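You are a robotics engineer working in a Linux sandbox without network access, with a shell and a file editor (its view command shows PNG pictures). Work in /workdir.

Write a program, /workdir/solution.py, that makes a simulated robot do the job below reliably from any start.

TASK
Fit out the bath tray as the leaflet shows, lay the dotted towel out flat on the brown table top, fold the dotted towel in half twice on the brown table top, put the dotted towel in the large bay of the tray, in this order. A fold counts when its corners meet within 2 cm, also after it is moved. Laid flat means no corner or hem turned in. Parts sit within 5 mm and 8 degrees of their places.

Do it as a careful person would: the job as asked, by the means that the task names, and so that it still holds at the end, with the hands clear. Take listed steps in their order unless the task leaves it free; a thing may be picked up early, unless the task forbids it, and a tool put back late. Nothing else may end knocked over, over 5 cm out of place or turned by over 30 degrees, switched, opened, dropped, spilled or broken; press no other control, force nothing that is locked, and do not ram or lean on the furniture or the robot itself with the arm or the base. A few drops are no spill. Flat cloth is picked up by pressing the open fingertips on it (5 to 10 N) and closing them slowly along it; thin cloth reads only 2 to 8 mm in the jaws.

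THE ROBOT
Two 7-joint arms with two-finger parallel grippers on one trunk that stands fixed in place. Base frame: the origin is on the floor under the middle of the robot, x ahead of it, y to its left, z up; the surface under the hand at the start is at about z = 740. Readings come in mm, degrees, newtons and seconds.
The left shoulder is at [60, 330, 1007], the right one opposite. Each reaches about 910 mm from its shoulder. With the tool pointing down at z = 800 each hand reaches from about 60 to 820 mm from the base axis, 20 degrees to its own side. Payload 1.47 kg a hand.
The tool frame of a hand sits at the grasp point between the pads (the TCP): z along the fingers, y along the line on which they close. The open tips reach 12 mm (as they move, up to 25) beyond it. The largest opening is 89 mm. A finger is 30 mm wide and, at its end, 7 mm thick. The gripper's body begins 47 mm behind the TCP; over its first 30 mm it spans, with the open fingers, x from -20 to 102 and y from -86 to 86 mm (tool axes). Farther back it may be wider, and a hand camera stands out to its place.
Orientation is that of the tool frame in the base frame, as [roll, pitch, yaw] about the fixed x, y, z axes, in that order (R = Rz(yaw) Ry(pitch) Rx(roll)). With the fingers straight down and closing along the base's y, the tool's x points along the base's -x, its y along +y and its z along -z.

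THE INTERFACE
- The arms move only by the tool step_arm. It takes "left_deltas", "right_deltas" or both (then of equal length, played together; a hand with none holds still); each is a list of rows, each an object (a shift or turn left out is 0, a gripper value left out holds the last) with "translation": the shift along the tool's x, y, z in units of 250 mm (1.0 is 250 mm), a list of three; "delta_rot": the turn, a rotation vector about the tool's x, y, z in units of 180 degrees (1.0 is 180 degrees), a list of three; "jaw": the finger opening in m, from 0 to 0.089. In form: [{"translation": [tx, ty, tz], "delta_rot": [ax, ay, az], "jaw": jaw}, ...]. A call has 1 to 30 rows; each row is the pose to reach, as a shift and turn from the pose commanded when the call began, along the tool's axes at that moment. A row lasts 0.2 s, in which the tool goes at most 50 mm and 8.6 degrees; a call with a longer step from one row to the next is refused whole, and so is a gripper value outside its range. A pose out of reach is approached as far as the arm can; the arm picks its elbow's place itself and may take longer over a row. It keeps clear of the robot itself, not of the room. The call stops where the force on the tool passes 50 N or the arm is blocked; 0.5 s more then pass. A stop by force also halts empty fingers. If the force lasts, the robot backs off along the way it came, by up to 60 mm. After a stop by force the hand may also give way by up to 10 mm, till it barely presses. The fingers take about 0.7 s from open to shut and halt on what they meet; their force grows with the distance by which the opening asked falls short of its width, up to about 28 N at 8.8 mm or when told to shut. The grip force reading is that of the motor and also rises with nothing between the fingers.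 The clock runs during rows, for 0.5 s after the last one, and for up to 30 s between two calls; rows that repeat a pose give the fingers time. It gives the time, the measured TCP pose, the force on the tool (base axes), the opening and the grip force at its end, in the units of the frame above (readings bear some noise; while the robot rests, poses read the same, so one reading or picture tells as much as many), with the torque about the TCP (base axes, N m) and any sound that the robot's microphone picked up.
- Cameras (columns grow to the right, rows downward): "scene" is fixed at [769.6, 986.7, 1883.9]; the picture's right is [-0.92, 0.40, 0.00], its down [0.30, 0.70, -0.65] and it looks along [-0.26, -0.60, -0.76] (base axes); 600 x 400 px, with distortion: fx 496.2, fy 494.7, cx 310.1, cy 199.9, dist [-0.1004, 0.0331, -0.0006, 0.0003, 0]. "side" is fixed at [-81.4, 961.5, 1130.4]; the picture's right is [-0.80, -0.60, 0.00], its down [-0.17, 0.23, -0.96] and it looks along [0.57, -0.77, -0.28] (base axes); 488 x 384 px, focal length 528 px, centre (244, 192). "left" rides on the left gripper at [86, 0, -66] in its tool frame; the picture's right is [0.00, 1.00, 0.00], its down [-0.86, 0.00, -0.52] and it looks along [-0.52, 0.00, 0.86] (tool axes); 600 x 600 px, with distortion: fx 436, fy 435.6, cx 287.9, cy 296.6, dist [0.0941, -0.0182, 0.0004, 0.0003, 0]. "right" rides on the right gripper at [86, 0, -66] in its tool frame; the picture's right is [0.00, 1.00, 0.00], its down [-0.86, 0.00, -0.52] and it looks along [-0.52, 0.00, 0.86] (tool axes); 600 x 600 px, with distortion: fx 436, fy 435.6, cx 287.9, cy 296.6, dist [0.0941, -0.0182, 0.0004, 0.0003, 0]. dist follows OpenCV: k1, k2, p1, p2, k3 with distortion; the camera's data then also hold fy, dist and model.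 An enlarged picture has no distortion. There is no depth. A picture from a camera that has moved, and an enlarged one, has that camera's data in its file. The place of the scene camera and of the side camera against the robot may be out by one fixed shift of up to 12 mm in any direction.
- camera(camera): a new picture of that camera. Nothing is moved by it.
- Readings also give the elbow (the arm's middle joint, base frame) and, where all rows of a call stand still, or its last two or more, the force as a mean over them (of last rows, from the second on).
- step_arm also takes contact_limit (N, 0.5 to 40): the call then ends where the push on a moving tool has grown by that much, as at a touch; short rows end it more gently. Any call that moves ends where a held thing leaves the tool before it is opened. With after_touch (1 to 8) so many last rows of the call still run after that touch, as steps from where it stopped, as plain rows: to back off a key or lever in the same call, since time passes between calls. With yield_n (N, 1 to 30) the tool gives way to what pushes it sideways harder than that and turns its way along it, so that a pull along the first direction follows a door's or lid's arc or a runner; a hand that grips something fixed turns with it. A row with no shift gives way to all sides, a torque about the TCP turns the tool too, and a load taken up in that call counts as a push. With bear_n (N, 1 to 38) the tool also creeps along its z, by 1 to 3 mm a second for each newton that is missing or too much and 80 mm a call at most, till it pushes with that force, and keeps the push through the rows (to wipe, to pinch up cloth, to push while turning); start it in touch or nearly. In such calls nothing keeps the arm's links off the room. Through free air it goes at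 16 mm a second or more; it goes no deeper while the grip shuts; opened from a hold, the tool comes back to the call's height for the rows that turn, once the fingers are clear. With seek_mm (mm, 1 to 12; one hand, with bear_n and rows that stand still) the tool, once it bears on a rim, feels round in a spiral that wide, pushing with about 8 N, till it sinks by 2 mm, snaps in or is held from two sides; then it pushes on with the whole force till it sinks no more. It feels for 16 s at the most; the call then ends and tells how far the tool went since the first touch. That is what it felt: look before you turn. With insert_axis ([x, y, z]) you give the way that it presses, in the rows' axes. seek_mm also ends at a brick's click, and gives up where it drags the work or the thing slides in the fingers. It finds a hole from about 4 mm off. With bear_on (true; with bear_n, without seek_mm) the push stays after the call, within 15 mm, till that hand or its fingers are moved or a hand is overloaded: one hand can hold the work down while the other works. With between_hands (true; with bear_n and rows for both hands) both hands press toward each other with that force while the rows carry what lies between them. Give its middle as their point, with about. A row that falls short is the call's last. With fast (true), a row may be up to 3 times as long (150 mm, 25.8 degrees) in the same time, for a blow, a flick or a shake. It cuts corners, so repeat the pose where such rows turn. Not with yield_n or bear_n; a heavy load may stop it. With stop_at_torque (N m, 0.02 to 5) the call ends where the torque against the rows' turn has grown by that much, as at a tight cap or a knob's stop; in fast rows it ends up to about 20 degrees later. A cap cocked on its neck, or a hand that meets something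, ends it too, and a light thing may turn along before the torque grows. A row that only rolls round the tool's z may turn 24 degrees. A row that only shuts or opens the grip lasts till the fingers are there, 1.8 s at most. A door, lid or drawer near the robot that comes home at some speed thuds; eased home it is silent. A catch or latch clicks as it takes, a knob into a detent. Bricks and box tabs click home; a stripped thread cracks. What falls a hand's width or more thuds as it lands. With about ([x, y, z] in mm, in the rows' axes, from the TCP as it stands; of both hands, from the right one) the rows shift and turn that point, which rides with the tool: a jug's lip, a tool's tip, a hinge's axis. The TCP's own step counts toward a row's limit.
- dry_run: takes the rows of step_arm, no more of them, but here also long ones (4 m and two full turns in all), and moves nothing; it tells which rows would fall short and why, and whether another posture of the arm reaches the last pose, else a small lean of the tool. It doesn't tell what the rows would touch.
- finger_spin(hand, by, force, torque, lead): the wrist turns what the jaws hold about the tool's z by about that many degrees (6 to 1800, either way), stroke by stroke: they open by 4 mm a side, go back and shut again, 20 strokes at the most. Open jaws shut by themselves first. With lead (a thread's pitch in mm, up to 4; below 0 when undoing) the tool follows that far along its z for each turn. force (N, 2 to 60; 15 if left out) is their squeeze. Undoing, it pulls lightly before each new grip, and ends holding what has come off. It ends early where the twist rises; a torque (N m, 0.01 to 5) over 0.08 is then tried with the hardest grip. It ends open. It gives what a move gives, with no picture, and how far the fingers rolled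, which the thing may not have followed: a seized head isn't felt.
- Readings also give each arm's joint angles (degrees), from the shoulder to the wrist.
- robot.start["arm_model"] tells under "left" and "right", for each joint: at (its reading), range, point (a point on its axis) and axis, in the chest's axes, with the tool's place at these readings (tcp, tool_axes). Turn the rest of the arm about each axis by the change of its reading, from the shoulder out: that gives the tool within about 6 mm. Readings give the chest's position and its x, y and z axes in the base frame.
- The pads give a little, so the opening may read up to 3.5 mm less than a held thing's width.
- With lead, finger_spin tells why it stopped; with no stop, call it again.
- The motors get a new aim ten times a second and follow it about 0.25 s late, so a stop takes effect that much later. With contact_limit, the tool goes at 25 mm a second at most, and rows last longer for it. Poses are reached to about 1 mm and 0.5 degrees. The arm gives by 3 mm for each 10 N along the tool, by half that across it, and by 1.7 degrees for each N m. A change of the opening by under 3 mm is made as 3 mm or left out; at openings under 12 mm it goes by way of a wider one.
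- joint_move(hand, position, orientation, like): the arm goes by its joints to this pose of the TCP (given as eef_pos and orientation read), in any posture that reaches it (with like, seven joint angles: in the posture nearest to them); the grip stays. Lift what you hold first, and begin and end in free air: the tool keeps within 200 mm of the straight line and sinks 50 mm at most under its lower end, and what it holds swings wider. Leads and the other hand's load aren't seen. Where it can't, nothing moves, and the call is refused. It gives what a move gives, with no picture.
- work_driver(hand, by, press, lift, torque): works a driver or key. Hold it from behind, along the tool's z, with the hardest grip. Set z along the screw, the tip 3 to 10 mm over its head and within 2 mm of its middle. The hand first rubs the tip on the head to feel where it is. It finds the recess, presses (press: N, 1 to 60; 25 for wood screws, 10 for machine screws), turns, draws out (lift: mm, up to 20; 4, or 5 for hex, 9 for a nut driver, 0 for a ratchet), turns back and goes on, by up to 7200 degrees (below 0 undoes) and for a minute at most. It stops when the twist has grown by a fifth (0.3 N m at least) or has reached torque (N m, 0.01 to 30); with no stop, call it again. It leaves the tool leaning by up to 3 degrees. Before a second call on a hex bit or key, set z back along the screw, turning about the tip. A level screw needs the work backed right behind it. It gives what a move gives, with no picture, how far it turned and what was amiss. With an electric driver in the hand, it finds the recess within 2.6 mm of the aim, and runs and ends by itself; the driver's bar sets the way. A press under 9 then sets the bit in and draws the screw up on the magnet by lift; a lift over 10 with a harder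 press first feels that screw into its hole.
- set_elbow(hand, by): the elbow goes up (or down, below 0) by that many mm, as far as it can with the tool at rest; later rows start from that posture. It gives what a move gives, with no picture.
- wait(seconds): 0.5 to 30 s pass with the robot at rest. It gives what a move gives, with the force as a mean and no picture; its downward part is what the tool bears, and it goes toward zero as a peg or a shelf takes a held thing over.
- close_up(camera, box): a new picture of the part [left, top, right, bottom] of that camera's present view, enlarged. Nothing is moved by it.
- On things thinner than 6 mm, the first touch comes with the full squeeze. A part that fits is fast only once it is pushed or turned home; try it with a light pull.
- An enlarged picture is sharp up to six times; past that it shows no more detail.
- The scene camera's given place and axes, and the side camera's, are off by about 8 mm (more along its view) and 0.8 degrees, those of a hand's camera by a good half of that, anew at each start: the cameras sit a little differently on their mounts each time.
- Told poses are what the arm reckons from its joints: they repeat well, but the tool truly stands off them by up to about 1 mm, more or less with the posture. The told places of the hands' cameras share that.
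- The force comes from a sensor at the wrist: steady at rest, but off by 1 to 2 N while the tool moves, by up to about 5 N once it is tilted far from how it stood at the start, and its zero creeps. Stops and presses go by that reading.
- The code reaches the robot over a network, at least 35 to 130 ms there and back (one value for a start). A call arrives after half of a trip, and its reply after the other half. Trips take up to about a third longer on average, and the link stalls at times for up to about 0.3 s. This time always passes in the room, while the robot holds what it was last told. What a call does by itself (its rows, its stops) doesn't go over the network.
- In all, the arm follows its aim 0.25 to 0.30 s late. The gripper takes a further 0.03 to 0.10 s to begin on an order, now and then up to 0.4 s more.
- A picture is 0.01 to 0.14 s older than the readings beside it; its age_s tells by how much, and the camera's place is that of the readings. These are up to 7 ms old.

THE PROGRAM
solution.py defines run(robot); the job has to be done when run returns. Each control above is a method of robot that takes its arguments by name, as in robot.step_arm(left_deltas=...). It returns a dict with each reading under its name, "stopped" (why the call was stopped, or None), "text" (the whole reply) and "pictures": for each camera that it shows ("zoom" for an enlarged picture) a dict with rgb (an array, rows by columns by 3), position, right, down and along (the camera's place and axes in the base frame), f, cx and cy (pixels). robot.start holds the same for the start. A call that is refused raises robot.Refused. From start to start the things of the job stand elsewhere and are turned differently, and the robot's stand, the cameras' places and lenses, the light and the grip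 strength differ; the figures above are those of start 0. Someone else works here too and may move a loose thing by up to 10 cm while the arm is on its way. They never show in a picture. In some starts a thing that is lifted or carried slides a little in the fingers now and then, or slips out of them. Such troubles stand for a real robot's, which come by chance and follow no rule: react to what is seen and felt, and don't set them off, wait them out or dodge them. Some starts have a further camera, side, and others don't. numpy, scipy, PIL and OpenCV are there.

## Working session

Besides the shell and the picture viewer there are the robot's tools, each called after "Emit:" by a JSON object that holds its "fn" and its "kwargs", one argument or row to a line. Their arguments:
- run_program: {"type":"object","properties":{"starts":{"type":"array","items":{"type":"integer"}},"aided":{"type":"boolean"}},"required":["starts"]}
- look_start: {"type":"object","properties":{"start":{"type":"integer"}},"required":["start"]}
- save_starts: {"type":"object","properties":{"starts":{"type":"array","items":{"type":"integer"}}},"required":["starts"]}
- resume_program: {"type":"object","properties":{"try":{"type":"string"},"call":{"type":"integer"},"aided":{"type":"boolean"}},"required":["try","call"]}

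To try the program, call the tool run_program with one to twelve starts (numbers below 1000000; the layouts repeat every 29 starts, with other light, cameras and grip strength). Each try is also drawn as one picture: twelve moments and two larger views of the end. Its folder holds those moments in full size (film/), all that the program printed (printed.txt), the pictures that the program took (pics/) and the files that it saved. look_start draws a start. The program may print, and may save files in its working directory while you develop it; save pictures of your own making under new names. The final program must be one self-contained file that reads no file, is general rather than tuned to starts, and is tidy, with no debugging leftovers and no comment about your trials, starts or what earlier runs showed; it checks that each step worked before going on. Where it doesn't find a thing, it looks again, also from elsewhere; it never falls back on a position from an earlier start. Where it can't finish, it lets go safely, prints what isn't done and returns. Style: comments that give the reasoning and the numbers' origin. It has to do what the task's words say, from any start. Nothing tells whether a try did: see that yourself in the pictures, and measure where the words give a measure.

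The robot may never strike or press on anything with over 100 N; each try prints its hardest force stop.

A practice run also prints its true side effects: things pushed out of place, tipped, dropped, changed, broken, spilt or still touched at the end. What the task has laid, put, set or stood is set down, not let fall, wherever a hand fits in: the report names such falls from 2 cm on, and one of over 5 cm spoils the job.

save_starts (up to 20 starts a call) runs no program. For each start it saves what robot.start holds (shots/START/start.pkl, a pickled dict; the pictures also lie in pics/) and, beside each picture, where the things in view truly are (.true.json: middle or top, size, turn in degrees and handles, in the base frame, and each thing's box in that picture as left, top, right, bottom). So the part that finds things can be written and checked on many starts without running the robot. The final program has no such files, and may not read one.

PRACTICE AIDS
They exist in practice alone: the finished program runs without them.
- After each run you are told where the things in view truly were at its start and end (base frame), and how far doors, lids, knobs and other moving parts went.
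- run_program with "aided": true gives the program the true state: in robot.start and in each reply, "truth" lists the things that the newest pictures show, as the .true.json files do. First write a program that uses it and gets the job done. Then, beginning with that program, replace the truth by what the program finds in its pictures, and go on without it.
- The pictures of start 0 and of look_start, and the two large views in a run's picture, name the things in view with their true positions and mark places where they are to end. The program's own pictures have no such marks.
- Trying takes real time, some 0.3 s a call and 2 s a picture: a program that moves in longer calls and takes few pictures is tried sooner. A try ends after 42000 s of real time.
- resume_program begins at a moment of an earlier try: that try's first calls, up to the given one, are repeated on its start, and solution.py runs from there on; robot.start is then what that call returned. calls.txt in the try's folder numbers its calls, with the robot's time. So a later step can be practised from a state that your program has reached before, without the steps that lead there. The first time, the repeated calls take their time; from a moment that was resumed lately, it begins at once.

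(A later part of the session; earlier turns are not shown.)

```bash
cd /workdir; cat src/a_rig.py src/g_cloth.py
```

```text
"""Fit out the bath tray, lay the dotted towel flat, fold it twice and stow it in the tray.

Everything is found with the two hand cameras: the fixed cameras stand anywhere in the room
and are often hidden by the arms. Lengths are in mm, angles in degrees, forces in N, and
places are in the base frame unless a comment says otherwise.
"""
import itertools

import cv2
import numpy as np
from scipy.optimize import least_squares
from scipy.spatial import cKDTree
from scipy.spatial.transform import Rotation

TABLE = 740.0                       # height of the table top, from the robot's description
SIDE = {'left': 1, 'right': -1}     # sign of y on each arm's own side
OTHER = {'left': 'right', 'right': 'left'}
UP = np.array([0.0, 0.0, 1.0])
OPEN = 89.0                         # the largest finger opening


class Trouble(Exception):
    """A step did not work; the caller looks again and tries anew."""


# ---------------------------------------------------------------------------------------------
# Geometry
# ---------------------------------------------------------------------------------------------

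def norm(vector):
    return np.linalg.norm(vector, axis=-1)


def unit(vector):
    vector = np.asarray(vector, float)
    return vector / (norm(vector)[..., None] + 1e-12)


def angle_of(vector):
    return np.degrees(np.arctan2(vector[1], vector[0]))


def toward(angle):
    """The level unit vector(s) at this angle from the base's x."""
    return np.stack([np.cos(np.radians(angle)), np.sin(np.radians(angle))], -1)


def wrap(angle, period=360):
    return (angle + period / 2) % period - period / 2


def turn(vector):
    """Rotation matrix for a rotation vector in degrees."""
    return cv2.Rodrigues(np.radians(np.asarray(vector, float)))[0]


def at_height(xy, z):
    """Level point(s), or the x and y of 3-D ones, put at height z."""
    xy = np.asarray(xy, float)[..., :2]
    return np.concatenate([xy, np.broadcast_to(z, xy.shape[:-1])[..., None]], -1)


def grid(*axes):
    return np.stack(np.meshgrid(*axes, indexing='ij'), -1).reshape(-1, len(axes)).astype(float)


# ---------------------------------------------------------------------------------------------
# The arms
#
# A pose is [x, y, z, heading, lean x, lean y]. The heading is the direction of the tool's -x
# (the way the hand camera looks) with the fingers down; the lean then tips the fingers toward
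# the base's x and y. Headings are not wrapped: they follow the last joint through its range.
# ---------------------------------------------------------------------------------------------

def tool_axes(pose):
    return turn([pose[5], -pose[4], 0]) @ turn(UP * pose[3]) @ np.diag([-1.0, 1.0, -1.0])


def pose_from(place, axes, near):
    """The pose with these tool axes whose heading is within half a turn of `near`."""
    lean = unit(axes[:2, 2]) * np.degrees(np.arccos(np.clip(-axes[2, 2], -1, 1)))
    heading = angle_of(-turn([-lean[1], lean[0], 0]) @ axes[:, 0])
    return np.array([*place, near + wrap(heading - near), *lean])


def shifted(pose, shift):
    return np.array([*(np.asarray(pose[:3]) + shift), *pose[3:]])


def lifted_to(pose, z):
    return np.array([pose[0], pose[1], z, *pose[3:]])


def tip_length(opening):
    """How far the tips reach past the TCP: they swing on 55 mm links, from 12 (open) to 25."""
    return np.sqrt(55 ** 2 - (opening / 2 - 9) ** 2) - 30


def shoulder(hand):
    return np.array([60.0, SIDE[hand] * 330.0, 1007.0])


def wrist_roll(hand, pose):
    """About the last joint's angle; it is 0 with the camera on the side away from the shoulder."""
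    return SIDE[hand] * (pose[3] - angle_of(pose[:3] - shoulder(hand))) - 180


def in_range(hand, pose):
    """The same pose, with the heading that lies within the last joint's one turn."""
    pose = np.array(pose, float)
    roll = wrist_roll(hand, pose)
    pose[3] += SIDE[hand] * (wrap(roll) - roll)
    return pose


def spare_reach(hand, pose):
    """How much farther the arm could stretch.

    From arm_model: the wrist's centre lies 247 behind the TCP and 76 to the shoulder's side of
    the tool's axis, and upper arm and forearm are 649 long together.
    """
    along = tool_axes(pose)[:, 2]
    back = shoulder(hand) - (pose[:3] - 247 * along)
    return 649 - norm(back - 76 * unit(back - along * (back @ along)))


def reachable(hand, pose):
    """Neither stretched out nor folded up, and 10 degrees short of the last joint's stops."""
    return 12 < spare_reach(hand, pose) < 505 and abs(wrist_roll(hand, pose)) < 165


class Arms:
    """Moves the hands through poses and keeps the latest readings."""

    def __init__(self, robot):
        self.robot = robot
        self.readings = robot.start

    def call(self, control, **arguments):
        try:
            reply = getattr(self.robot, control)(**arguments)
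        except self.robot.Refused as refusal:
            raise Trouble(f'{control} was refused: {refusal}') from refusal
        if 'left_eef_pos' in reply:
            self.readings = reply
        return reply

    def place(self, hand):
        return np.array(self.readings[hand + '_eef_pos'])

    def axes(self, hand):
        angles = self.readings[hand + '_orientation']
        return Rotation.from_euler('xyz', angles, degrees=True).as_matrix()

    def opening(self, hand):
        return self.readings[hand + '_gripper_width']

    def force(self, hand):
        return np.array(self.readings[hand + '_contact_force'])

    def pose(self, hand):
        roll = self.readings[hand + '_joint angles'][6]
        near = angle_of(self.place(hand) - shoulder(hand)) + SIDE[hand] * (180 + roll)
        return pose_from(self.place(hand), self.axes(hand), near)

    def row(self, hand, pose, opening):
        axes = self.axes(hand)
        spin = Rotation.from_matrix(axes.T @ tool_axes(pose)).as_rotvec() / np.pi
        row = {'translation': ((pose[:3] - self.place(hand)) @ axes / 250).tolist(),
               'delta_rot': spin.tolist()}
        if opening is not None:
            row['jaw'] = float(opening) / 1000
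        return row

    def play(self, paths, openings, **options):
        """Run one pose a row, 30 rows a call; gives the reason if the robot stopped early."""
        for first in range(0, len(openings), 30):
            part = slice(first, first + 30)
            rows = {hand + '_deltas': [self.row(hand, *aim)
                                       for aim in zip(path[part], openings[part])]
                    for hand, path in paths.items()}
            stopped = self.call('step_arm', **rows, **options)['stopped']
            if stopped:
                return stopped
        return None

    def glide(self, ways, step=45.0, opening=None, **options):
        """Move each hand in straight lines through its poses, the hands keeping in step.

        A row may go 50 mm and 8.6 degrees; the rest is room for the gap between the measured
        and the commanded pose.
        """
        ways = {hand: np.vstack([self.pose(hand), way]) for hand, way in ways.items()}
        legs = np.diff(list(ways.values()), axis=1)
        counts = np.maximum(norm(legs[..., :3]) / step,
                            (abs(legs[..., 3]) + norm(legs[..., 4:])) / 7.7).max(0)
        marks = np.concatenate([[0], np.cumsum(np.floor(counts) + 1)])
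        ticks = np.arange(1, marks[-1] + 1)
        paths = {hand: np.stack([np.interp(ticks, marks, column) for column in way.T], 1)
                 for hand, way in ways.items()}
        return self.play(paths, [opening] * len(ticks), **options)

    def move(self, ways, **options):
        """Glide, and insist on arriving."""
        stopped = self.glide(ways, **options)
        if stopped:
            raise Trouble(f'the move was stopped: {stopped}')
        for hand, way in ways.items():
            if norm(np.atleast_2d(way)[-1, :3] - self.place(hand)) > 12:
                raise Trouble(f'the {hand} hand fell short')

    def grip(self, opening, *hands):
        self.call('step_arm', **{hand + '_deltas': [{'jaw': opening / 1000}] for hand in hands})


# ---------------------------------------------------------------------------------------------
# Reading the towel
#
# Its dots stand in 30 rows parallel to the short hems, 13.7 apart both ways, every other row set
# off by half. Places on the cloth are (along the long hem, along the short hem) from a corner.
# A fold cuts through dots and a hem never does, which tells a corner from a mere point.
# ---------------------------------------------------------------------------------------------

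LONG, SHORT = 410.0, 320.0
HALF_PITCH = 6.83
GLARE = 1.5             # by how much the white cloth's outline seems to lie outside its hem


class CornerPattern:
    """The dots round a corner; the row along its short hem is a full one or an offset one."""

    def __init__(self, offset):
        steps = grid(range(-3, 10, 2), range(10))
        steps = steps[((steps[:, 0] // 2 + steps[:, 1] + offset) % 2 == 1) & (steps.sum(1) < 11)]
        dots = HALF_PITCH * steps[np.argsort(steps.max(1) + steps.sum(1) / 2)]
        self.dots = dots[dots.min(1) > 0]
        self.left_out = dots[(dots[:, 0] > 0) & (dots[:, 1] == 0)][:2]  # the hem would cut them
        self.beyond = dots[(dots[:, 0] < 0) & (dots[:, 1] > 0)][:5]

    def carry(self, found, places):
        """Where places on the cloth lie, going by the nearest of the dots found so far."""
        known = np.c_[self.dots[:found.shape[1]], np.ones(found.shape[1])]
        shares = []
        for place in places:
            weights = np.exp(-norm(known[:, :2] - place) / 9)
            shares.append([*place, 1] @ np.linalg.pinv(known * weights[:, None]) * weights)
        return np.array(shares) @ found

    def hems(self, found):
        """What a millimetre along either hem comes to on the table."""
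        known = self.dots[:found.shape[1]]
        return np.linalg.pinv(known - known.mean(0)) @ found


class Tip:
    """A place to take the towel by. A true corner has `hems`: its long and its short one's way."""

    def __init__(self, place, inward, hems=None, score=1.0, free=1.0):
        self.place, self.inward, self.hems = place, unit(inward), hems
        self.score = score      # how surely it is a corner
        self.free = free        # the share of bare table round it

    def bite(self, depth):
        return self.place + depth * self.inward


class Cloth:
    """The towel as one view shows it."""

    def __init__(self, view, centre, radius, z=TABLE + 3, covers=()):
        self.plan = plan = Plan(view, centre[:2] - radius, centre[:2] + radius, z, 0.6, covers)
        dots = dots_of(plan).astype(np.uint8)
        self.dots = plan.low + cv2.connectedComponentsWithStats(dots)[3][1:] * plan.step
        near = plan.seen & (cv2.distanceTransform(1 - dots, cv2.DIST_L2, 3) * plan.step < 13)
        red, blue = np.moveaxis(plan.tones[..., :2] + plan.tones[..., 2:], -1, 0)
        brightest = cv2.dilate(blur(blue, 1), disc(6 / plan.step))
        self.white = near & (blue > np.maximum(brightest - 0.5, 0.3))
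        self.mask = self.white | near & (blur(blue - red, 1) > 0.45)
        solid = cv2.morphologyEx(self.mask.astype(np.uint8), cv2.MORPH_CLOSE, disc(3))
        contours, _ = cv2.findContours(cv2.morphologyEx(solid, cv2.MORPH_OPEN, disc(3)),
                                       cv2.RETR_EXTERNAL, cv2.CHAIN_APPROX_NONE)
        contour = max(contours, key=cv2.contourArea, default=np.zeros((1, 1, 2), np.int32))
        self.area = cv2.contourArea(contour) * plan.step ** 2
        self.outline = plan.low + contour[:, 0] * plan.step
        inner_sight = cv2.erode(plan.seen.astype(np.uint8), disc(5), borderValue=0)
        self.cut = self.share(inner_sight, self.outline[None])[0] < 0.5

    def share(self, mask, points):
        return sample(mask.astype(np.float32), (points - self.plan.low) / self.plan.step)

    def match(self, pattern):
        """Try every three neighbouring dots as the first three of a corner.

        The pattern has to go on from them inward, and to end at both hems with a white margin.
        """
        tree = cKDTree(self.dots)
        near = tree.query(self.dots, 7)[1]
        found = np.vstack([self.dots[near[:, [0, *pair]]]
                           for pair in itertools.permutations(range(1, 7), 2)])
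        fit, weights = 0, 1 / pattern.dots[3:].sum(1)
        for place, weight in zip(pattern.dots[3:], weights / weights.sum()):
            guess = pattern.carry(found, [place])
            miss, index = tree.query(guess)
            found = np.hstack([found, np.where(miss[..., None] < 4.5, self.dots[index], guess)])
            fit = fit + weight * np.clip(1.4 - miss[:, 0] / 4, 0, 1)

        def beside_hems(mask, inset, line):
            return np.minimum(*[self.share(mask, pattern.carry(found, places)).mean(1)
                                for places in (grid([inset], line), grid(line, [inset]))])

        margin = beside_hems(self.white, 2.0, np.arange(3, 46, 2))
        free = beside_hems(self.plan.seen & ~self.mask, -5, np.arange(0, 30, 2))
        left_out = self.share(self.white, pattern.carry(found, pattern.left_out + [0, 2])).mean(1)
        goes_on = (tree.query(pattern.carry(found, pattern.beyond))[0] < 3).mean(1)
        hems = pattern.hems(found[:, :7])
        most, least = np.linalg.svd(hems, compute_uv=False).T
        regular = np.clip(2 * least - 0.6, 0, 1) * np.clip(4.6 - 3 * most, 0, 1)
        scores = fit * regular * margin * (0.5 + 0.5 * left_out) * np.minimum(1.2 - goes_on, 1)
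        places = pattern.carry(found, [(0, 0)])[:, 0]
        return [Tip(places[k], hems[k].sum(0), unit(hems[k]), scores[k], free[k])
                for k in np.flatnonzero(scores > 0.62)]

    def corners(self):
        """The true corners that lie open, on the table or on other cloth; the surest first."""
        corners = []
        if len(self.dots) > 12:
            matches = self.match(CornerPattern(0)) + self.match(CornerPattern(1))
            for corner in sorted(matches, key=lambda corner: -corner.score - corner.free):
                if all(norm(corner.place - other.place) > 20 for other in corners):
                    corners.append(corner)
        return corners

    def tips(self):
        """Corners that can be taken alone, then the outline's other sharp points."""
        tips = [corner for corner in self.corners() if corner.free > 0.8]
        arms = unit([np.roll(self.outline, way * 42, 0) - self.outline for way in (1, -1)])
        inward = unit(arms.sum(0))
        convex = self.share(self.mask, (self.outline + 8 * inward)[None])[0] > 0.5
        whole = ~(self.cut | np.roll(self.cut, 20) | np.roll(self.cut, -20))
        sharpness = np.where(convex & whole, (arms[0] * arms[1]).sum(1), -1)
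        for k in np.argsort(-sharpness)[:np.sum(sharpness > -0.75)]:
            if all(norm(self.outline[k] - other.place) > 30 for other in tips):
                tips.append(Tip(self.outline[k], inward[k], score=0.2 + 0.2 * sharpness[k]))
        return tips

    def box(self):
        """The corners of the least rectangle round it: near right, near left, far right, far left."""
        points = cv2.boxPoints(cv2.minAreaRect(self.outline.astype(np.float32))).astype(float)
        return np.array([max(points, key=lambda point: point @ way) for way in grid((-1, 1), (-1, 1))])

    def frame(self):
        """The same four as the hems give them, whatever has become of the corners themselves.

        Each is where the two sides' lines cross, fitted from 30 to 120 off it.
        """
        box, frame = self.box(), []
        for k, corner in enumerate(box):
            axes = unit(box[[k ^ 1, k ^ 2]] - corner)
            local, fits = (self.outline - corner) @ axes.T, []
            for along, across in (local.T, local.T[::-1]):
                side = (along > 30) & (along < 120) & (across < 0.5 * along + 10)
                fits.append(np.polyfit(along[side], across[side], 1) if side.sum() > 30 else (0, 30))
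            (slope_a, offset_a), (slope_b, offset_b) = fits
            crossing = np.linalg.solve([[-slope_a, 1], [1, -slope_b]], [offset_a, offset_b])
            frame.append(Tip(corner + (crossing + GLARE) @ axes, axes.sum(0)))
        return frame

    def middle(self, first, second):
        """The middle of the side between two corners of the frame, facing the opposite one."""
        places = np.array([corner.place for corner in self.frame()])
        middle = places[[first, second]].mean(0)
        return Tip(middle, places.mean(0) - middle)

    def sides(self):
        """The lengths of the frame's right, left, near and far side."""
        places = np.array([corner.place for corner in self.frame()])
        return norm(places[[0, 1, 0, 2]] - places[[2, 3, 1, 3]])

    def falls_short(self, place):
        return norm(self.outline - place).min()
```

```bash
cd /workdir; cat src/e_cell.py src/z_run.py; cat exp/r.py exp/r7.py; cat tools/dev.py tools/build.sh
```

```text
# ---------------------------------------------------------------------------------------------
# What stands where, and how to move and look among it
# ---------------------------------------------------------------------------------------------

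PARTS = (SOAP, DISH, GREEN, ORANGE, PLAIN, STAND)   # easiest first: each one found is masked out
UPRIGHT = [np.eye(3)]

# Camera places and forward leans from which the hands see the table, well above the leaflet.
LOOKOUTS = {'left': [((520, 330, 1220), 20), ((740, 420, 1200), 26), ((700, 160, 1200), 26)],
            'right': [((520, -330, 1220), 20), ((720, -200, 1200), 32)]}
MORE_LOOKOUTS = {'left': [((430, 520, 1150), 20), ((430, 120, 1150), 20), ((760, 300, 1120), 42)],
                 'right': [((500, -60, 1150), 20), ((620, -480, 1150), 26)]}


def is_sure(thing, strictness=1.0):
    """True matches score about 0.6 by their edges and as much again by their tint."""
    return thing is not None and thing.score > strictness * (0.72 if thing.shape.tint else 0.4)


def best_of(things):
    return max(filter(None, things), key=lambda thing: thing.score, default=None)


def camera_pose(hand, eye, heading, lean):
    """The pose that puts the hand's camera at `eye`."""
    pose = np.array([*eye, heading, *lean], float)
    return in_range(hand, shifted(pose, -tool_axes(pose) @ LENS))


def hand_blocks(opening):
    """Blocks round the fingertips, fingers, knuckles, body, camera and wrist (tool axes)."""
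    tip, half = tip_length(opening), opening / 2
    return np.array([[(-15, -half - 12, tip - 40), (15, half + 12, tip)],
                     [(-18, -half - 22, tip - 50), (18, half + 22, tip - 40)],
                     [(-20, -half - 42, -110), (20, half + 42, tip - 50)],
                     [(-25, -55, -110), (40, 55, -47)],
                     [(40, -27, -110), (108, 27, -47)],
                     [(-75, -55, -300), (60, 55, -110)]])


def hand_parts(pose, opening):
    """Points all over each of those blocks."""
    return [pose[:3] + grid(*np.linspace(low, high, 6).T) @ tool_axes(pose).T
            for low, high in hand_blocks(opening)]


def clearance(pose, opening, points):
    """The least gap between the hand and these points, or between its body and the table."""
    axes, blocks = tool_axes(pose), hand_blocks(opening)
    local = (points - pose[:3]) @ axes
    outside = np.maximum(blocks[:, :1] - local, local - blocks[:, 1:])
    lowest = pose[2] + (blocks[1:] * axes[2]).min(1).sum(1).min()
    return min(norm(np.maximum(outside, 0)).min(initial=500), lowest - TABLE)


class Cell(Arms):
    """The robot with its picture of the table."""

    def __init__(self, robot):
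        super().__init__(robot)
        self.cameras = {hand: Camera() for hand in SIDE}
        self.things = {}                    # by shape, as last seen
        self.loads = {}                     # by hand: the part it holds, in the tool's axes
        self.leaflet = np.empty((0, 3))
        self.heap = np.empty((0, 3))        # points over the crumpled towel
        self.table_edge = None

    # Moving ------------------------------------------------------------------------------------

    def obstacles(self, *but):
        skins = [thing.skin for shape, thing in self.things.items() if shape not in but]
        return np.vstack([self.leaflet, *skins])

    def hand_parts(self, hand):
        return hand_parts(self.pose(hand), self.opening(hand))

    def load_at(self, hand, pose):
        load, axes = self.loads[hand], tool_axes(pose)
        return Thing(load.shape, pose[:3] + axes @ load.centre, axes @ load.axes)

    def routes(self, hand, start, goal):
        """Ways from one pose to another: straight, then ever higher and farther round."""
        yield [goal]
        detours = ((0, 0), (-100, 0), (-50, 120), (-200, 0), (-50, 250), (80, 120))
        for (ahead, aside), rise in itertools.product(detours, (0, 45, 90, 150)):
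            height = max(start[2], goal[2]) + rise
            first, last = lifted_to(start, height), lifted_to(goal, height)
            middle = (first[:3] + last[:3]) / 2 + [ahead, SIDE[hand] * aside, 0]
            detour = [np.array([*middle, *end[3:]]) for end in (first, last)] if ahead else []
            yield [first, *detour, last, goal]
            if detour:
                yield [*detour, goal]
                yield [shifted((start + goal) / 2, [ahead, SIDE[hand] * aside, rise]), goal]

    def travel(self, hand, goal, opening=None):
        """Go through free air, by the first route that keeps the hand and its load clear."""
        points = np.vstack([self.obstacles(), self.heap, *self.hand_parts(OTHER[hand])])
        tree = cKDTree(points)
        widest = max(self.opening(hand), opening or 0)

        def gap(pose):
            if not 2 < spare_reach(hand, pose) < 518 or abs(wrist_roll(hand, pose)) > 175:
                return -50.0
            load = tree.query(self.load_at(hand, pose).skin)[0].min() if hand in self.loads else 99
            return min(clearance(pose, widest, points), load, 20)

        start = self.pose(hand)
        enough = min(max(gap(start), 3), gap(goal)) - 2
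        best = (0, None)
        for route in self.routes(hand, start, goal):
            poses = [pose for a, b in zip([start, *route], route)
                     for pose in np.linspace(a, b, int(abs(b - a).max() / 20) + 2)[1:]]
            best = max(best, (min(map(gap, poses)), route), key=lambda pair: pair[0])
            if best[0] >= enough:
                break
        if best[1] is None:
            raise Trouble(f'there is no clear way for the {hand} hand')
        self.move({hand: best[1]}, opening=opening)

    def park(self, hand):
        """Wait out on the arm's own side, out of the other hand's way and sight."""
        bearing = SIDE[hand] * 35
        roll = np.clip(wrist_roll(hand, self.pose(hand)), -120, 120)
        place = at_height(shoulder(hand)[:2] + 370 * toward(bearing), 1020)
        if norm(place - self.place(hand)) > 20:
            self.travel(hand, np.array([*place, bearing + SIDE[hand] * (180 + roll), 0, 0]), OPEN)

    # Looking -----------------------------------------------------------------------------------

    def look(self, hand):
        camera = self.cameras[hand]
        picture = self.call('camera', camera=hand)['pictures'][hand]
        view = View(picture, camera, self.place(hand), self.axes(hand), self.opening(hand))
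        if camera.table_tones is None:
            # The upper half of the first view is mostly table, and what lies on it is paler.
            pixels = tones(blur(view.rgb[:300], 2)).reshape(-1, 3)
            camera.table_tones = np.median(pixels[pixels[:, 2] < np.quantile(pixels[:, 2], 0.7)], 0)
        return view

    def look_from(self, hand, eye, lean):
        self.travel(hand, camera_pose(hand, eye, 180, (lean, 0)), OPEN)
        return self.look(hand)

    def scan(self, hand, lookouts):
        self.park(OTHER[hand])
        return [self.look_from(hand, *lookout) for lookout in lookouts[hand]]

    def look_at(self, hand, point, distance, heading, slant=31):
        """View a point from about this heading, `slant` degrees off the vertical."""
        points = np.vstack([self.obstacles(), self.heap, *self.hand_parts(OTHER[hand])])
        changes = grid(np.arange(-180, 180, 15), (0, -15, 15, -30), (0, 60, 120))
        for spin, tip, farther in sorted(changes, key=lambda change: abs(change) @ [1, 2, 0.5]):
            ahead = toward(heading + spin)
            way = toward(slant + tip)
            eye = point - (distance + farther) * np.array([*ahead * way[1], -way[0]])
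            pose = camera_pose(hand, eye, heading + spin, ahead * (slant + tip - 31))
            if reachable(hand, pose) and clearance(pose, OPEN, points) > 20:
                self.travel(hand, pose, OPEN)
                return self.look(hand)
        raise Trouble(f'the {hand} hand cannot get a view of {np.round(point)}')

    def covers(self, shape):
        """What may hide part of this shape from a camera above."""
        top = self.things[shape].skin[:, 2].max() if shape in self.things else TABLE
        others = [thing.skin for thing in self.things.values() if thing.shape is not shape]
        loads = [self.load_at(hand, self.pose(hand)).skin for hand in self.loads]
        return [skin for skin in others if skin[:, 2].max() > top + 3] + loads

    def recheck(self, view, shape):
        """Update a thing from this view, as it may have been moved; tells if it was found."""
        known, covers = self.things[shape], self.covers(shape)
        least = 0.3 if shape is TRAY else 0.6
        thing = confirm(view, known, 15, covers, least=least)
        if not is_sure(thing, 1.3):
            guess = known
            swing = min(shape.period / 2, 45) if abs(guess.axes[2, 2]) > 0.99 else 45
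            for radius in (130, 40):
                guess = search(view, guess, radius, swing, 2.5 if shape is TRAY else 1.3, covers)
            thing = best_of([thing, confirm(view, guess, 8, covers)])
        if not is_sure(thing, 0.75 if norm(thing.centre - known.centre) < 8 else 1):
            return False
        for part in list(self.things.values()):
            if shape is TRAY and part.sunk:
                self.things[part.shape] = part.riding(known, thing)
        self.things[shape] = thing
        return True

    def view_tray(self):
        """A fresh picture of the narrow bays, by which the tray's place is brought up to date."""
        for distance in (210, 380):
            view = self.look_at('right', self.things[TRAY].world([-25, 95, 35]), distance, 180)
            if self.recheck(view, TRAY):
                return view
        raise Trouble('the tray is no longer where it was')

    def spot(self, views, shape, rests):
        """Search the table in these views for a part; tells if it was found."""
        self.things.pop(shape, None)
        low, high = np.array([self.table_edge, -700]), np.array([self.table_edge + 690, 740])
        covers = self.covers(shape) + [self.leaflet] * bool(len(self.leaflet))
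        found = best_of(seek(view, shape, rests, low, high, covers) for view in views)
        if is_sure(found):
            self.things[shape] = found
        return shape in self.things

    def calibrate(self, hand, views, shapes):
        """Find how the camera truly sits on the hand: things stay put while the hand turns."""
        sightings = []
        for view in views:
            for shape in shapes:
                covers = self.covers(shape)
                if Sighting(view, self.things[shape], 1).share_in_sight > 0.3:
                    thing = confirm(view, self.things[shape], 30, covers, least=0.45)
                    if is_sure(thing):
                        sightings.append(Sighting(view, thing, 2.5, covers))
            for _ in range(2 * bool(sightings)):
                things = [self.things[shape] for shape in shapes]
                self.things.update(zip(shapes, adjust(sightings, things, camera=view.camera)))
                sightings = [Sighting(each.view, self.things[each.thing.shape], 1.2,
                                      self.covers(each.thing.shape)) for each in sightings]

    def circle_over(self, hand, point, distance):
        """Views of one point from headings that lie far apart."""
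        bearing = angle_of(point - shoulder(hand))
        return [self.look_at(hand, point, distance, bearing + SIDE[hand] * (180 + roll))
                for roll in (-140, -70, 10)]

    def survey(self):
        """Find the tray, the table's edge, the leaflet and the parts, and calibrate the cameras."""
        self.move({hand: lifted_to(self.pose(hand), 1100) for hand in SIDE}, opening=OPEN)
        views = {hand: [] for hand in SIDE}
        for hand in sorted(SIDE, key=lambda hand: SIDE[hand] * self.place(hand)[1]):
            eye, lean = LOOKOUTS[hand][0]
            pose = camera_pose(hand, eye, 180, (lean, 0))
            angles = Rotation.from_matrix(tool_axes(pose)).as_euler('xyz', degrees=True)
            # By the joints, so that both arms begin elbow up with the last joint mid-range.
            self.call('joint_move', hand=hand, position=pose[:3].tolist(),
                      orientation=angles.tolist(), like=[0, -20, 0, 90, 0, 70, 0])
        for hand in ('right', 'left'):
            views[hand] = [self.look_from(hand, *lookout) for lookout in LOOKOUTS[hand]]
        self.find_tray(views['right'])
        tray = self.things[TRAY]
        every = views['left'] + views['right']
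        nearest = tray.skin[:, 0].min()
        self.table_edge = find_table_edge(every, nearest - 20) or nearest
        self.find_leaflet(every)
        for shape in PARTS:
            self.spot(views['left'], shape, UPRIGHT)
        self.note_heap(every)

        parts = [shape for shape in PARTS if shape in self.things]
        if parts:
            handy = min((self.things[shape].centre for shape in parts),
                        key=lambda centre: norm(centre[:2] - (480, 330)))
            self.calibrate('left', views['left'] + self.circle_over('left', handy, 290), parts)
        self.park('left')
        self.calibrate('right', self.circle_over('right', tray.world([0, 80, 21]), 215), [TRAY])
        self.find_leaflet(every)
        self.note_heap(every)

    def find_tray(self, views):
        more = (self.look_from('right', *lookout) for lookout in MORE_LOOKOUTS['right'])
        for view in itertools.chain(views, more):
            tray = search(view, Thing.on_table(TRAY, view.eye, UPRIGHT[0]), 240, 180, 3)
            self.things[TRAY] = confirm(view, tray, 12)
            if is_sure(self.things[TRAY]):
                return self.calibrate('right', [view], [TRAY])
        raise Trouble('the tray was not found')

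    def find_leaflet(self, views):
        low, high = np.array([self.table_edge, -600]), np.array([self.table_edge + 690, 600])
        more = ([self.look_from(hand, *lookout) for lookout in MORE_LOOKOUTS[hand]]
                for hand in SIDE)
        for extra in itertools.chain([[]], more):
            views += extra
            leaflet = find_leaflet(views, low, high, [self.things[TRAY].skin])
            if leaflet is not None:
                self.leaflet = leaflet
                return
        raise Trouble('the leaflet was not found')

    def note_heap(self, views):
        """Mark where the crumpled towel lies: it rises to some 70 mm in its middle."""
        votes = 0
        for view in views:
            plan = Plan(view, (self.table_edge, -600), (1000, 600), TABLE + 15, 1.5, [self.leaflet])
            votes = votes + plan.seen * (dotted_ground(plan) - 0.45)
        count, labels, stats, _ = cv2.connectedComponentsWithStats((votes > 0).astype(np.uint8))
        if count > 1:
            towel = labels == 1 + stats[1:, cv2.CC_STAT_AREA].argmax()
            towel = cv2.morphologyEx(towel.astype(np.uint8), cv2.MORPH_CLOSE, disc(14))
            depth = cv2.distanceTransform(cv2.dilate(towel, disc(3)), cv2.DIST_L2, 3)[::7, ::7]
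            heights = TABLE + np.minimum(10 + 1.5 * plan.step * depth, 70)
            self.heap = at_height(plan.xy[::7, ::7], heights)[depth > 0]


def run(robot):
    cell = Cell(robot)
    try:
        cell.survey()
        Fitter(cell).fit_out()
        Folder(cell).run()
    except Trouble as trouble:
        print(f'Not done: {trouble}.')


# ---- resume experiment helpers
def resumed(robot, run):
    cell = Cell(robot); load_state(cell, f'/workdir/runs/{run}_start{START}/state.pkl'); f = Folder(cell); f.folds = 0
    f.centre = np.array(true('dotted towel')['centre'][:2], float); return cell, f
def peek(cell, tag):
    for cam in ('scene', 'left', 'right'):
        cell.call('camera', camera=cam)
        if true('dotted towel'): break
    print('PEEK', tag, _tw())
def tcorners(): return np.array(true('dotted towel')['own_corners'], float)
def stroke(cell, hand, place, inward, gap, start=60, end=-15, step=12):
    ps = [Pinch(hand, Tip(place, inward), fc, 36) for fc in (1, -1)]
    p = min(ps, key=lambda p: abs(p.pose[3] - cell.pose(hand)[3]) + 1000 * (1 - p.inward @ p.tip.inward)); h = p.pose[3]
    P = lambda d, z: tip_pose(hand, at_height(p.tip.bite(d), TABLE + z), h)
    cell.travel(hand, P(13, 120), 0); cell.look(hand)
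    cell.move({hand: [P(start, 20), P(start, gap)]}); cell.move({hand: [P(end, gap)]}, step=step); cell.move({hand: [P(end, 30), P(13, 120)]}); cell.look(hand)
def _hung(self):
    for h in self.holds: self.cell.look(h)
    self.cell.call('camera', camera='side' if 'side' in _pickle.load(open(f'/workdir/shots/{START}/start.pkl', 'rb'))['pictures'] else 'scene'); print('PEEK hung', _tw())
def closeups(f, places, z=5):
    for p in places: f.cell.look_at('left', at_height(p, TABLE + z), 200, 180, 15)
def calibrate_left(cell):
    keep = dict(cell.things); cell.look('left'); cell.look_from('left', *LOOKOUTS['left'][0]); shapes = [k for k in (DISH, SOAP, GREEN, ORANGE) if true(k)]
    for k in shapes: cell.things[k] = Thing(k, true(k)['centre'], turn(UP * (true(k)['yaw'] + 90)))
    cell.calibrate('left', cell.circle_over('left', cell.things[DISH].centre, 290), shapes); cell.things = keep; print('PEEK mount', str(cell.cameras['left'].mount.round(3).tolist())); save_state(cell)
def pk(cell, tag):
    for cam in ('scene', 'side'):
        if cam in _pickle.load(open(f'/workdir/shots/{START}/start.pkl', 'rb'))['pictures']:
            pic = cell.call('camera', camera=cam)['pictures'][cam]
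            t = true('dotted towel')
            if t:
                d = np.array(t['centre']) - pic['position']; u, v = (pic['f'] * (d @ pic[k]) / (d @ pic['along']) + pic[c] for k, c in (('right', 'cx'), ('down', 'cy'))); r = pic['f'] * ZOOM / norm(d); H, W = pic['rgb'].shape[:2]
                z = cell.call('close_up', camera=cam, box=[int(max(u - r, 0)), int(max(v - r, 0)), int(min(u + r, W)), int(min(v + r, H))])['pictures']['zoom']['rgb']
                cv2.imwrite(f'z_{tag}_{cam}.png', z[..., ::-1])
    print('PEEK', tag, _tw())
ZOOM = 220
def trail(hand, end, way, drop, heading, base=TABLE, thick=8, extra=60):
    marks = [(drop + extra + 25, drop + 30), (drop * .8 + extra * .6, .8 * drop), (0.42 * drop + extra * .3, 0.38 * drop), (25, thick + 14), (0, thick)]
    return [tip_pose(hand, at_height(end - back * way, base + h), heading) for back, h in marks]
def touch(cell, hand, pose):
    cell.glide({hand: shifted(pose, -4 * UP)}, step=3.5, contact_limit=3)
    p = lifted_to(pose, cell.place(hand)[2] + 0.3 * max(cell.force(hand)[2], 0)); print('PEEK touch', p[2] - tip_length(cell.opening(hand)) - TABLE); return p
def near_heading(cell, hand, point, angle, period=180):
    hs = [in_range(hand, [*at_height(point, TABLE), angle + k, 0, 0]) for k in range(0, 360, period)]
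    ok = [p for p in hs if abs(wrist_roll(hand, p)) < 155 and clearance(shifted(p, 25 * UP), 40, cell.obstacles()) > 5] or hs
    return min((p[3] for p in ok), key=lambda h: abs(h - cell.pose(hand)[3]))
def tug(cell, pts, by):
    line = unit(pts['left'] - pts['right']); P = {}
    for h in SIDE:
        P[h] = tip_pose(h, at_height(pts[h], TABLE), near_heading(cell, h, pts[h], angle_of(line), 90)); cell.travel(h, shifted(P[h], 60 * UP), 0)
    cell.move({h: shifted(P[h], 12 * UP) for h in SIDE})
    P = {h: shifted(touch(cell, h, P[h]), -2 * UP) for h in SIDE}
    cell.move({h: [shifted(P[h], [*line * SIDE[h] * d / 2, z]) for d, z in ((0, 0), (0, 0), (by, 0), (by, 0), (by, 0), (by - 6, 0), (by - 6, 0), (by - 6, 8), (by - 6, 16))] for h in SIDE}, step=9)
    cell.move({h: shifted(cell.pose(h), 70 * UP) for h in SIDE})
def iron(cell, hand, tip, start=52, press=1.8):
    h = near_heading(cell, hand, tip.place, angle_of(tip.inward) + 90); P = tip_pose(hand, at_height(tip.bite(start), TABLE), h)
    cell.travel(hand, shifted(P, 60 * UP), 0); cell.move({hand: shifted(P, 12 * UP)}); P = shifted(touch(cell, hand, P), -press * UP)
    ops = np.r_[0, np.arange(12, 61, 12), 60]
    cell.play({hand: [shifted(P, [*-tip.inward * o / 2, tip_length(o) - tip_length(0)]) for o in ops]}, ops)
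    cell.move({hand: shifted(cell.pose(hand), 110 * UP)}); cell.look(hand)
def pats(cell, spots, height):
    ways = {h: [tip_pose(h, at_height(p, height + z), cell.pose(h)[3]) for p in ps for z in (35, 8, 0, 0, 35)] for h, ps in spots.items()}
    cell.move(ways, opening=0)
def pin_stroke(cell, hand, tip, pin, press=0.4):
    o = OTHER[hand]; P = {}
    for h, pt in ((o, pin), (hand, tip.bite(55))):
        P[h] = tip_pose(h, at_height(pt, TABLE), near_heading(cell, h, pt, angle_of(tip.inward) + 90)); cell.travel(h, shifted(P[h], 60 * UP), 0)
    cell.move({h: shifted(P[h], 12 * UP) for h in SIDE})
    P = {h: touch(cell, h, P[h]) for h in SIDE}; cell.look(hand)
    for out in (25, 40, 70):
        cell.move({o: [shifted(P[o], -3.5 * UP)], hand: [shifted(P[hand], [*-tip.inward * out, -press])]}, step=7); cell.look(hand)
    cell.move({h: shifted(cell.pose(h), 70 * UP) for h in SIDE}); cell.look(hand); peek(cell, 'stroked')
def run(robot):
    global ZOOM
    cell = Cell(robot); load_state(cell, f'/workdir/runs/{"016" if START == 18 else "012"}_start{START}/state.pkl'); f = Folder(cell); cell.heap = np.empty((0, 3))
    f.centre = np.array(true('dotted towel')['centre'][:2], float); f.unstroked = [2, 3]; cell.view_tray = lambda: None
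    def spread(): raise RuntimeError('would spread')
    f.spread = spread
    f.run(f.smooth)
_carry = Folder.carry
def carry(self, ways, step=30):
    global ZOOM
    _D['hangs'] = k = _D.get('hangs', 0) + 1; ZOOM = 220 if k == 1 else 150; n = 2 if k < 3 else 4
    self.cell.look('right'); _carry(self, {h: w[:n] for h, w in ways.items()}, step); pk(self.cell, f'hung{k}'); _carry(self, {h: w[n:] for h, w in ways.items()}, step); pk(self.cell, f'laid{k}')
Folder.carry = carry

# ---- development logging (never part of the final file)
import os as _os, sys as _sys, time as _time, pickle as _pickle, traceback as _tb
START = int(_os.getcwd().split('start')[-1].split('_')[0]) if 'start' in _os.getcwd() else 0
_log = open('log.txt', 'w', buffering=1); _D = dict(n=0, truth=None, t0=_time.time(), t=0, views=0, cell=None)
np.set_printoptions(precision=1, suppress=True, linewidth=250)
_NAMES = {'bottle stand': STAND, 'blue soap dish': DISH, 'yuzu soap': SOAP, 'small body wash bottle': GREEN, 'small conditioner bottle': PLAIN, 'small shampoo bottle': ORANGE, 'cypress bath tray': TRAY}
def _s(a):
    if isinstance(a, Thing): return f'<{a.shape.name} {_s(a.centre)} y{a.yaw:.1f} t{np.degrees(np.arccos(np.clip(a.axes[2,2],-1,1))):.1f} s{a.score:.2f}>'
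    if isinstance(a, (Solid, Bottle)): return a.name
    if isinstance(a, Tip): return f'<{"pt" if a.hems is None else "C" + "-+"[int(np.linalg.det(a.hems) > 0)]} {a.place[0]:.0f},{a.place[1]:.0f} a{angle_of(a.inward):.0f} s{a.score:.2f} f{a.free:.1f}>'
    if isinstance(a, Pinch): return f'{a.hand}:[{_s(a.tip)},{a.facing:.0f}] {a.opening:.0f}'
    if isinstance(a, View): return f'view{a.number}'
    if isinstance(a, np.ndarray): return f'array{a.shape}' if a.size > 24 else _s(a.tolist())
    if isinstance(a, (list, tuple)): return '[' + ','.join(_s(x) for x in a) + ']'
    if isinstance(a, dict): return '{' + ','.join(f'{_s(k)}:{_s(v)}' for k, v in a.items()) + '}'
    if isinstance(a, (float, np.floating)): return f'{a:.1f}'
    return str(a)[:300] if not isinstance(a, str) else a
def print(*a): _log.write(f'[{_D["n"]} {_D["t"]:.0f}s {_time.time()-_D["t0"]:.0f}r] ' + ' '.join(_s(x) for x in a) + '\n')
def true(name):
    for t in _D['truth'] or ():
        if t['name'] == name or _NAMES.get(t['name']) is name: return t
def _tr(shape):
    t = true(shape)
    return f"true{_s(t['centre'])} y{t['yaw']+90} t{t['tilt']}" if t else ''
def _wrap(owner, name, after=None, quiet=False):
    f = getattr(owner, name)
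    def g(self, *a, **k):
        if not quiet: print('>', name, *a, *([k] if k else []))
        r = f(self, *a, **k)
        if after: after(self, r, *a, **k)
        return r
    setattr(owner, name, g)
def _called(self, r, control, **k):
    _D['n'] += 1; _D['t'] = r.get('time_s', _D['t']); _D['cell'] = self
    if r.get('truth'): _D['truth'] = r['truth']
    if control != 'camera':
        hs = [h for h in SIDE if h + '_deltas' in k or k.get('hand') == h]
        print('  .', control[:5], *[f"{h[0]}{len(k.get(h+'_deltas',[]))} {_s(self.pose(h))} F{_s(self.force(h))} w{self.opening(h)} g{self.readings[h+'_finger_force']:.0f} q{[round(v) for v in self.readings[h+'_joint angles']]}".replace(', ', ',') for h in hs])
        for h in getattr(self, 'loads', ()):
            t = true(self.loads[h].shape)
            if t: print('  . load off', (np.array(t['centre']) - self.load_at(h, self.pose(h)).centre) @ self.axes(h), 'tilt', t['tilt'])
    if r.get('stopped'): print('  . stopped:', r['stopped'][:90])
    if 'seek_mm' in k: print('  seek:', r['text'][-260:].replace(chr(10), ' '))
def _looked(self, v, hand):
    v.number = _D['views']; _D['views'] += 1
    _os.makedirs('views', exist_ok=True)
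    pic = dict(v.picture); pic['rgb'] = cv2.imencode('.png', pic['rgb'])[1]
    _pickle.dump(dict(pic=pic, hand=hand, pos=self.place(hand), rot=self.axes(hand), w=self.opening(hand), mount=v.camera.mount, tones=v.camera.table_tones, truth=_D['truth'], n=_D['n'],
                      things={k.name: (t.centre, t.axes) for k, t in self.things.items()}, loads={h: (t.shape.name, t.centre, t.axes) for h, t in self.loads.items()}), open(f'views/{v.number}.pkl', 'wb'))
    print('  look', hand, v)
def save_state(cell):
    _pickle.dump(dict(cams={h: (c.mount, c.table_tones) for h, c in cell.cameras.items()}, things={k.name: (t.centre, t.axes) for k, t in cell.things.items()}, leaflet=cell.leaflet, heap=cell.heap, edge=cell.table_edge), open('state.pkl', 'wb'))
def load_state(cell, f):
    s = _pickle.load(open(f, 'rb')); by = {k.name: k for k in _NAMES.values()}
    for h, (m, t) in s['cams'].items(): cell.cameras[h].mount, cell.cameras[h].table_tones = m, t
    cell.things = {by[n]: Thing(by[n], *v) for n, v in s['things'].items()}; cell.leaflet, cell.heap, cell.table_edge = s['leaflet'], s['heap'], s['edge']
_wrap(Arms, 'call', _called, True); _wrap(Cell, 'look', _looked, True)
_wrap(Cell, 'recheck', lambda s, r, v, k: print('  recheck', r, s.things[k], _tr(k)), True)
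_wrap(Cell, 'spot', lambda s, r, v, k, rests: print('  spot', k, s.things.get(k), _tr(k)), True)
_wrap(Cell, 'survey', lambda s, r: (save_state(s), print('surveyed', {h: c.mount for h, c in s.cameras.items()}, 'edge', s.table_edge, 'leaflet', s.leaflet[[0, 29], :2], *[f'\n      {_s(t)} {_tr(k)}' for k, t in s.things.items()])))
for _n in ('pick', 'set_down', 'insert', 'find', 'recover'): _wrap(Fitter, _n)
_wrap(Fitter, 'lower', lambda s, r, *a: print('  lowered to', r), True)
_wrap(Fitter, 'fit_out', lambda s, r: (save_state(s.cell), print('FITTED')), True)
_wrap(Fitter, 'is_seated', lambda s, r, step: print('SEATED' if r else 'NOT SEATED', s.seat(*step), _tr(step[0])), True)
_confirm = confirm
def confirm(view, guess, radius, covers=(), freedom=RESTING, least=0.6):
    t = _confirm(view, guess, radius, covers, freedom, least)
    if freedom is not RESTING or least < 0.2: print('  confirm', view, t, 'shift', t.centre - guess.centre, _tr(t.shape))
    return t
def _tw():
    t = true('dotted towel'); return f"{_s(np.array(t['own_corners']).astype(int))} open {t['lies_open']} top {t.get('top_z')} " + str({k: v for k, v in t.items() if k not in ('name', 'centre', 'corners', 'own_corners', 'lies_open', 'top_z', 'box')} or '') if t else ''
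_wrap(Folder, 'overview', lambda s, r, *a: print('TOP', r.plan.view, f'area {r.area / LONG / SHORT:.3f}', _tw(), 'frame', np.array([t.place for t in r.frame()]).round().astype(int), 'sides', r.sides().round().astype(int), 'blunt', [round(r.falls_short(t.place)) for t in r.frame()], 'tips', r.tips()[:4]), True)
_wrap(Folder, 'close_on', lambda s, r, ps: print('PINCHED', {p.hand: s.cell.opening(p.hand) for p in ps}))
_wrap(Folder, 'stretch', lambda s, r: print('STRETCHED', r, {h: s.cell.opening(h) for h in s.holds}), True)
_wrap(Folder, 'find_room', lambda s, r: (save_state(s.cell), print('ROOM', r, r - [s.cell.table_edge + SHORT, s.cell.things[TRAY].centre[1] + 143])), True)
for _n in ('take', 'let_go', 'recover', 'spread', 'smooth', 'skim', 'tug', 'draw_out', 'fold_first', 'fold_second', 'stow', 'inspect'): _wrap(Folder, _n)
#HOOKS
_run = run
def run(robot):
    _D['truth'] = robot.start.get('truth')
    try: _run(robot)
    except Exception: print(_tb.format_exc()); _sys.stdout.write('EXC\n')
    print('END')
#!/bin/sh
# build.sh final | build.sh dev [experiment.py ...]
cd /workdir; mode=$1; shift
if [ "$mode" = final ]; then cat src/[a-z]_*.py > solution.py; else cat src/[a-z]_*.py "$@" tools/dev.py > solution.py; fi
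python3 -m py_compile solution.py && wc -l solution.py
```

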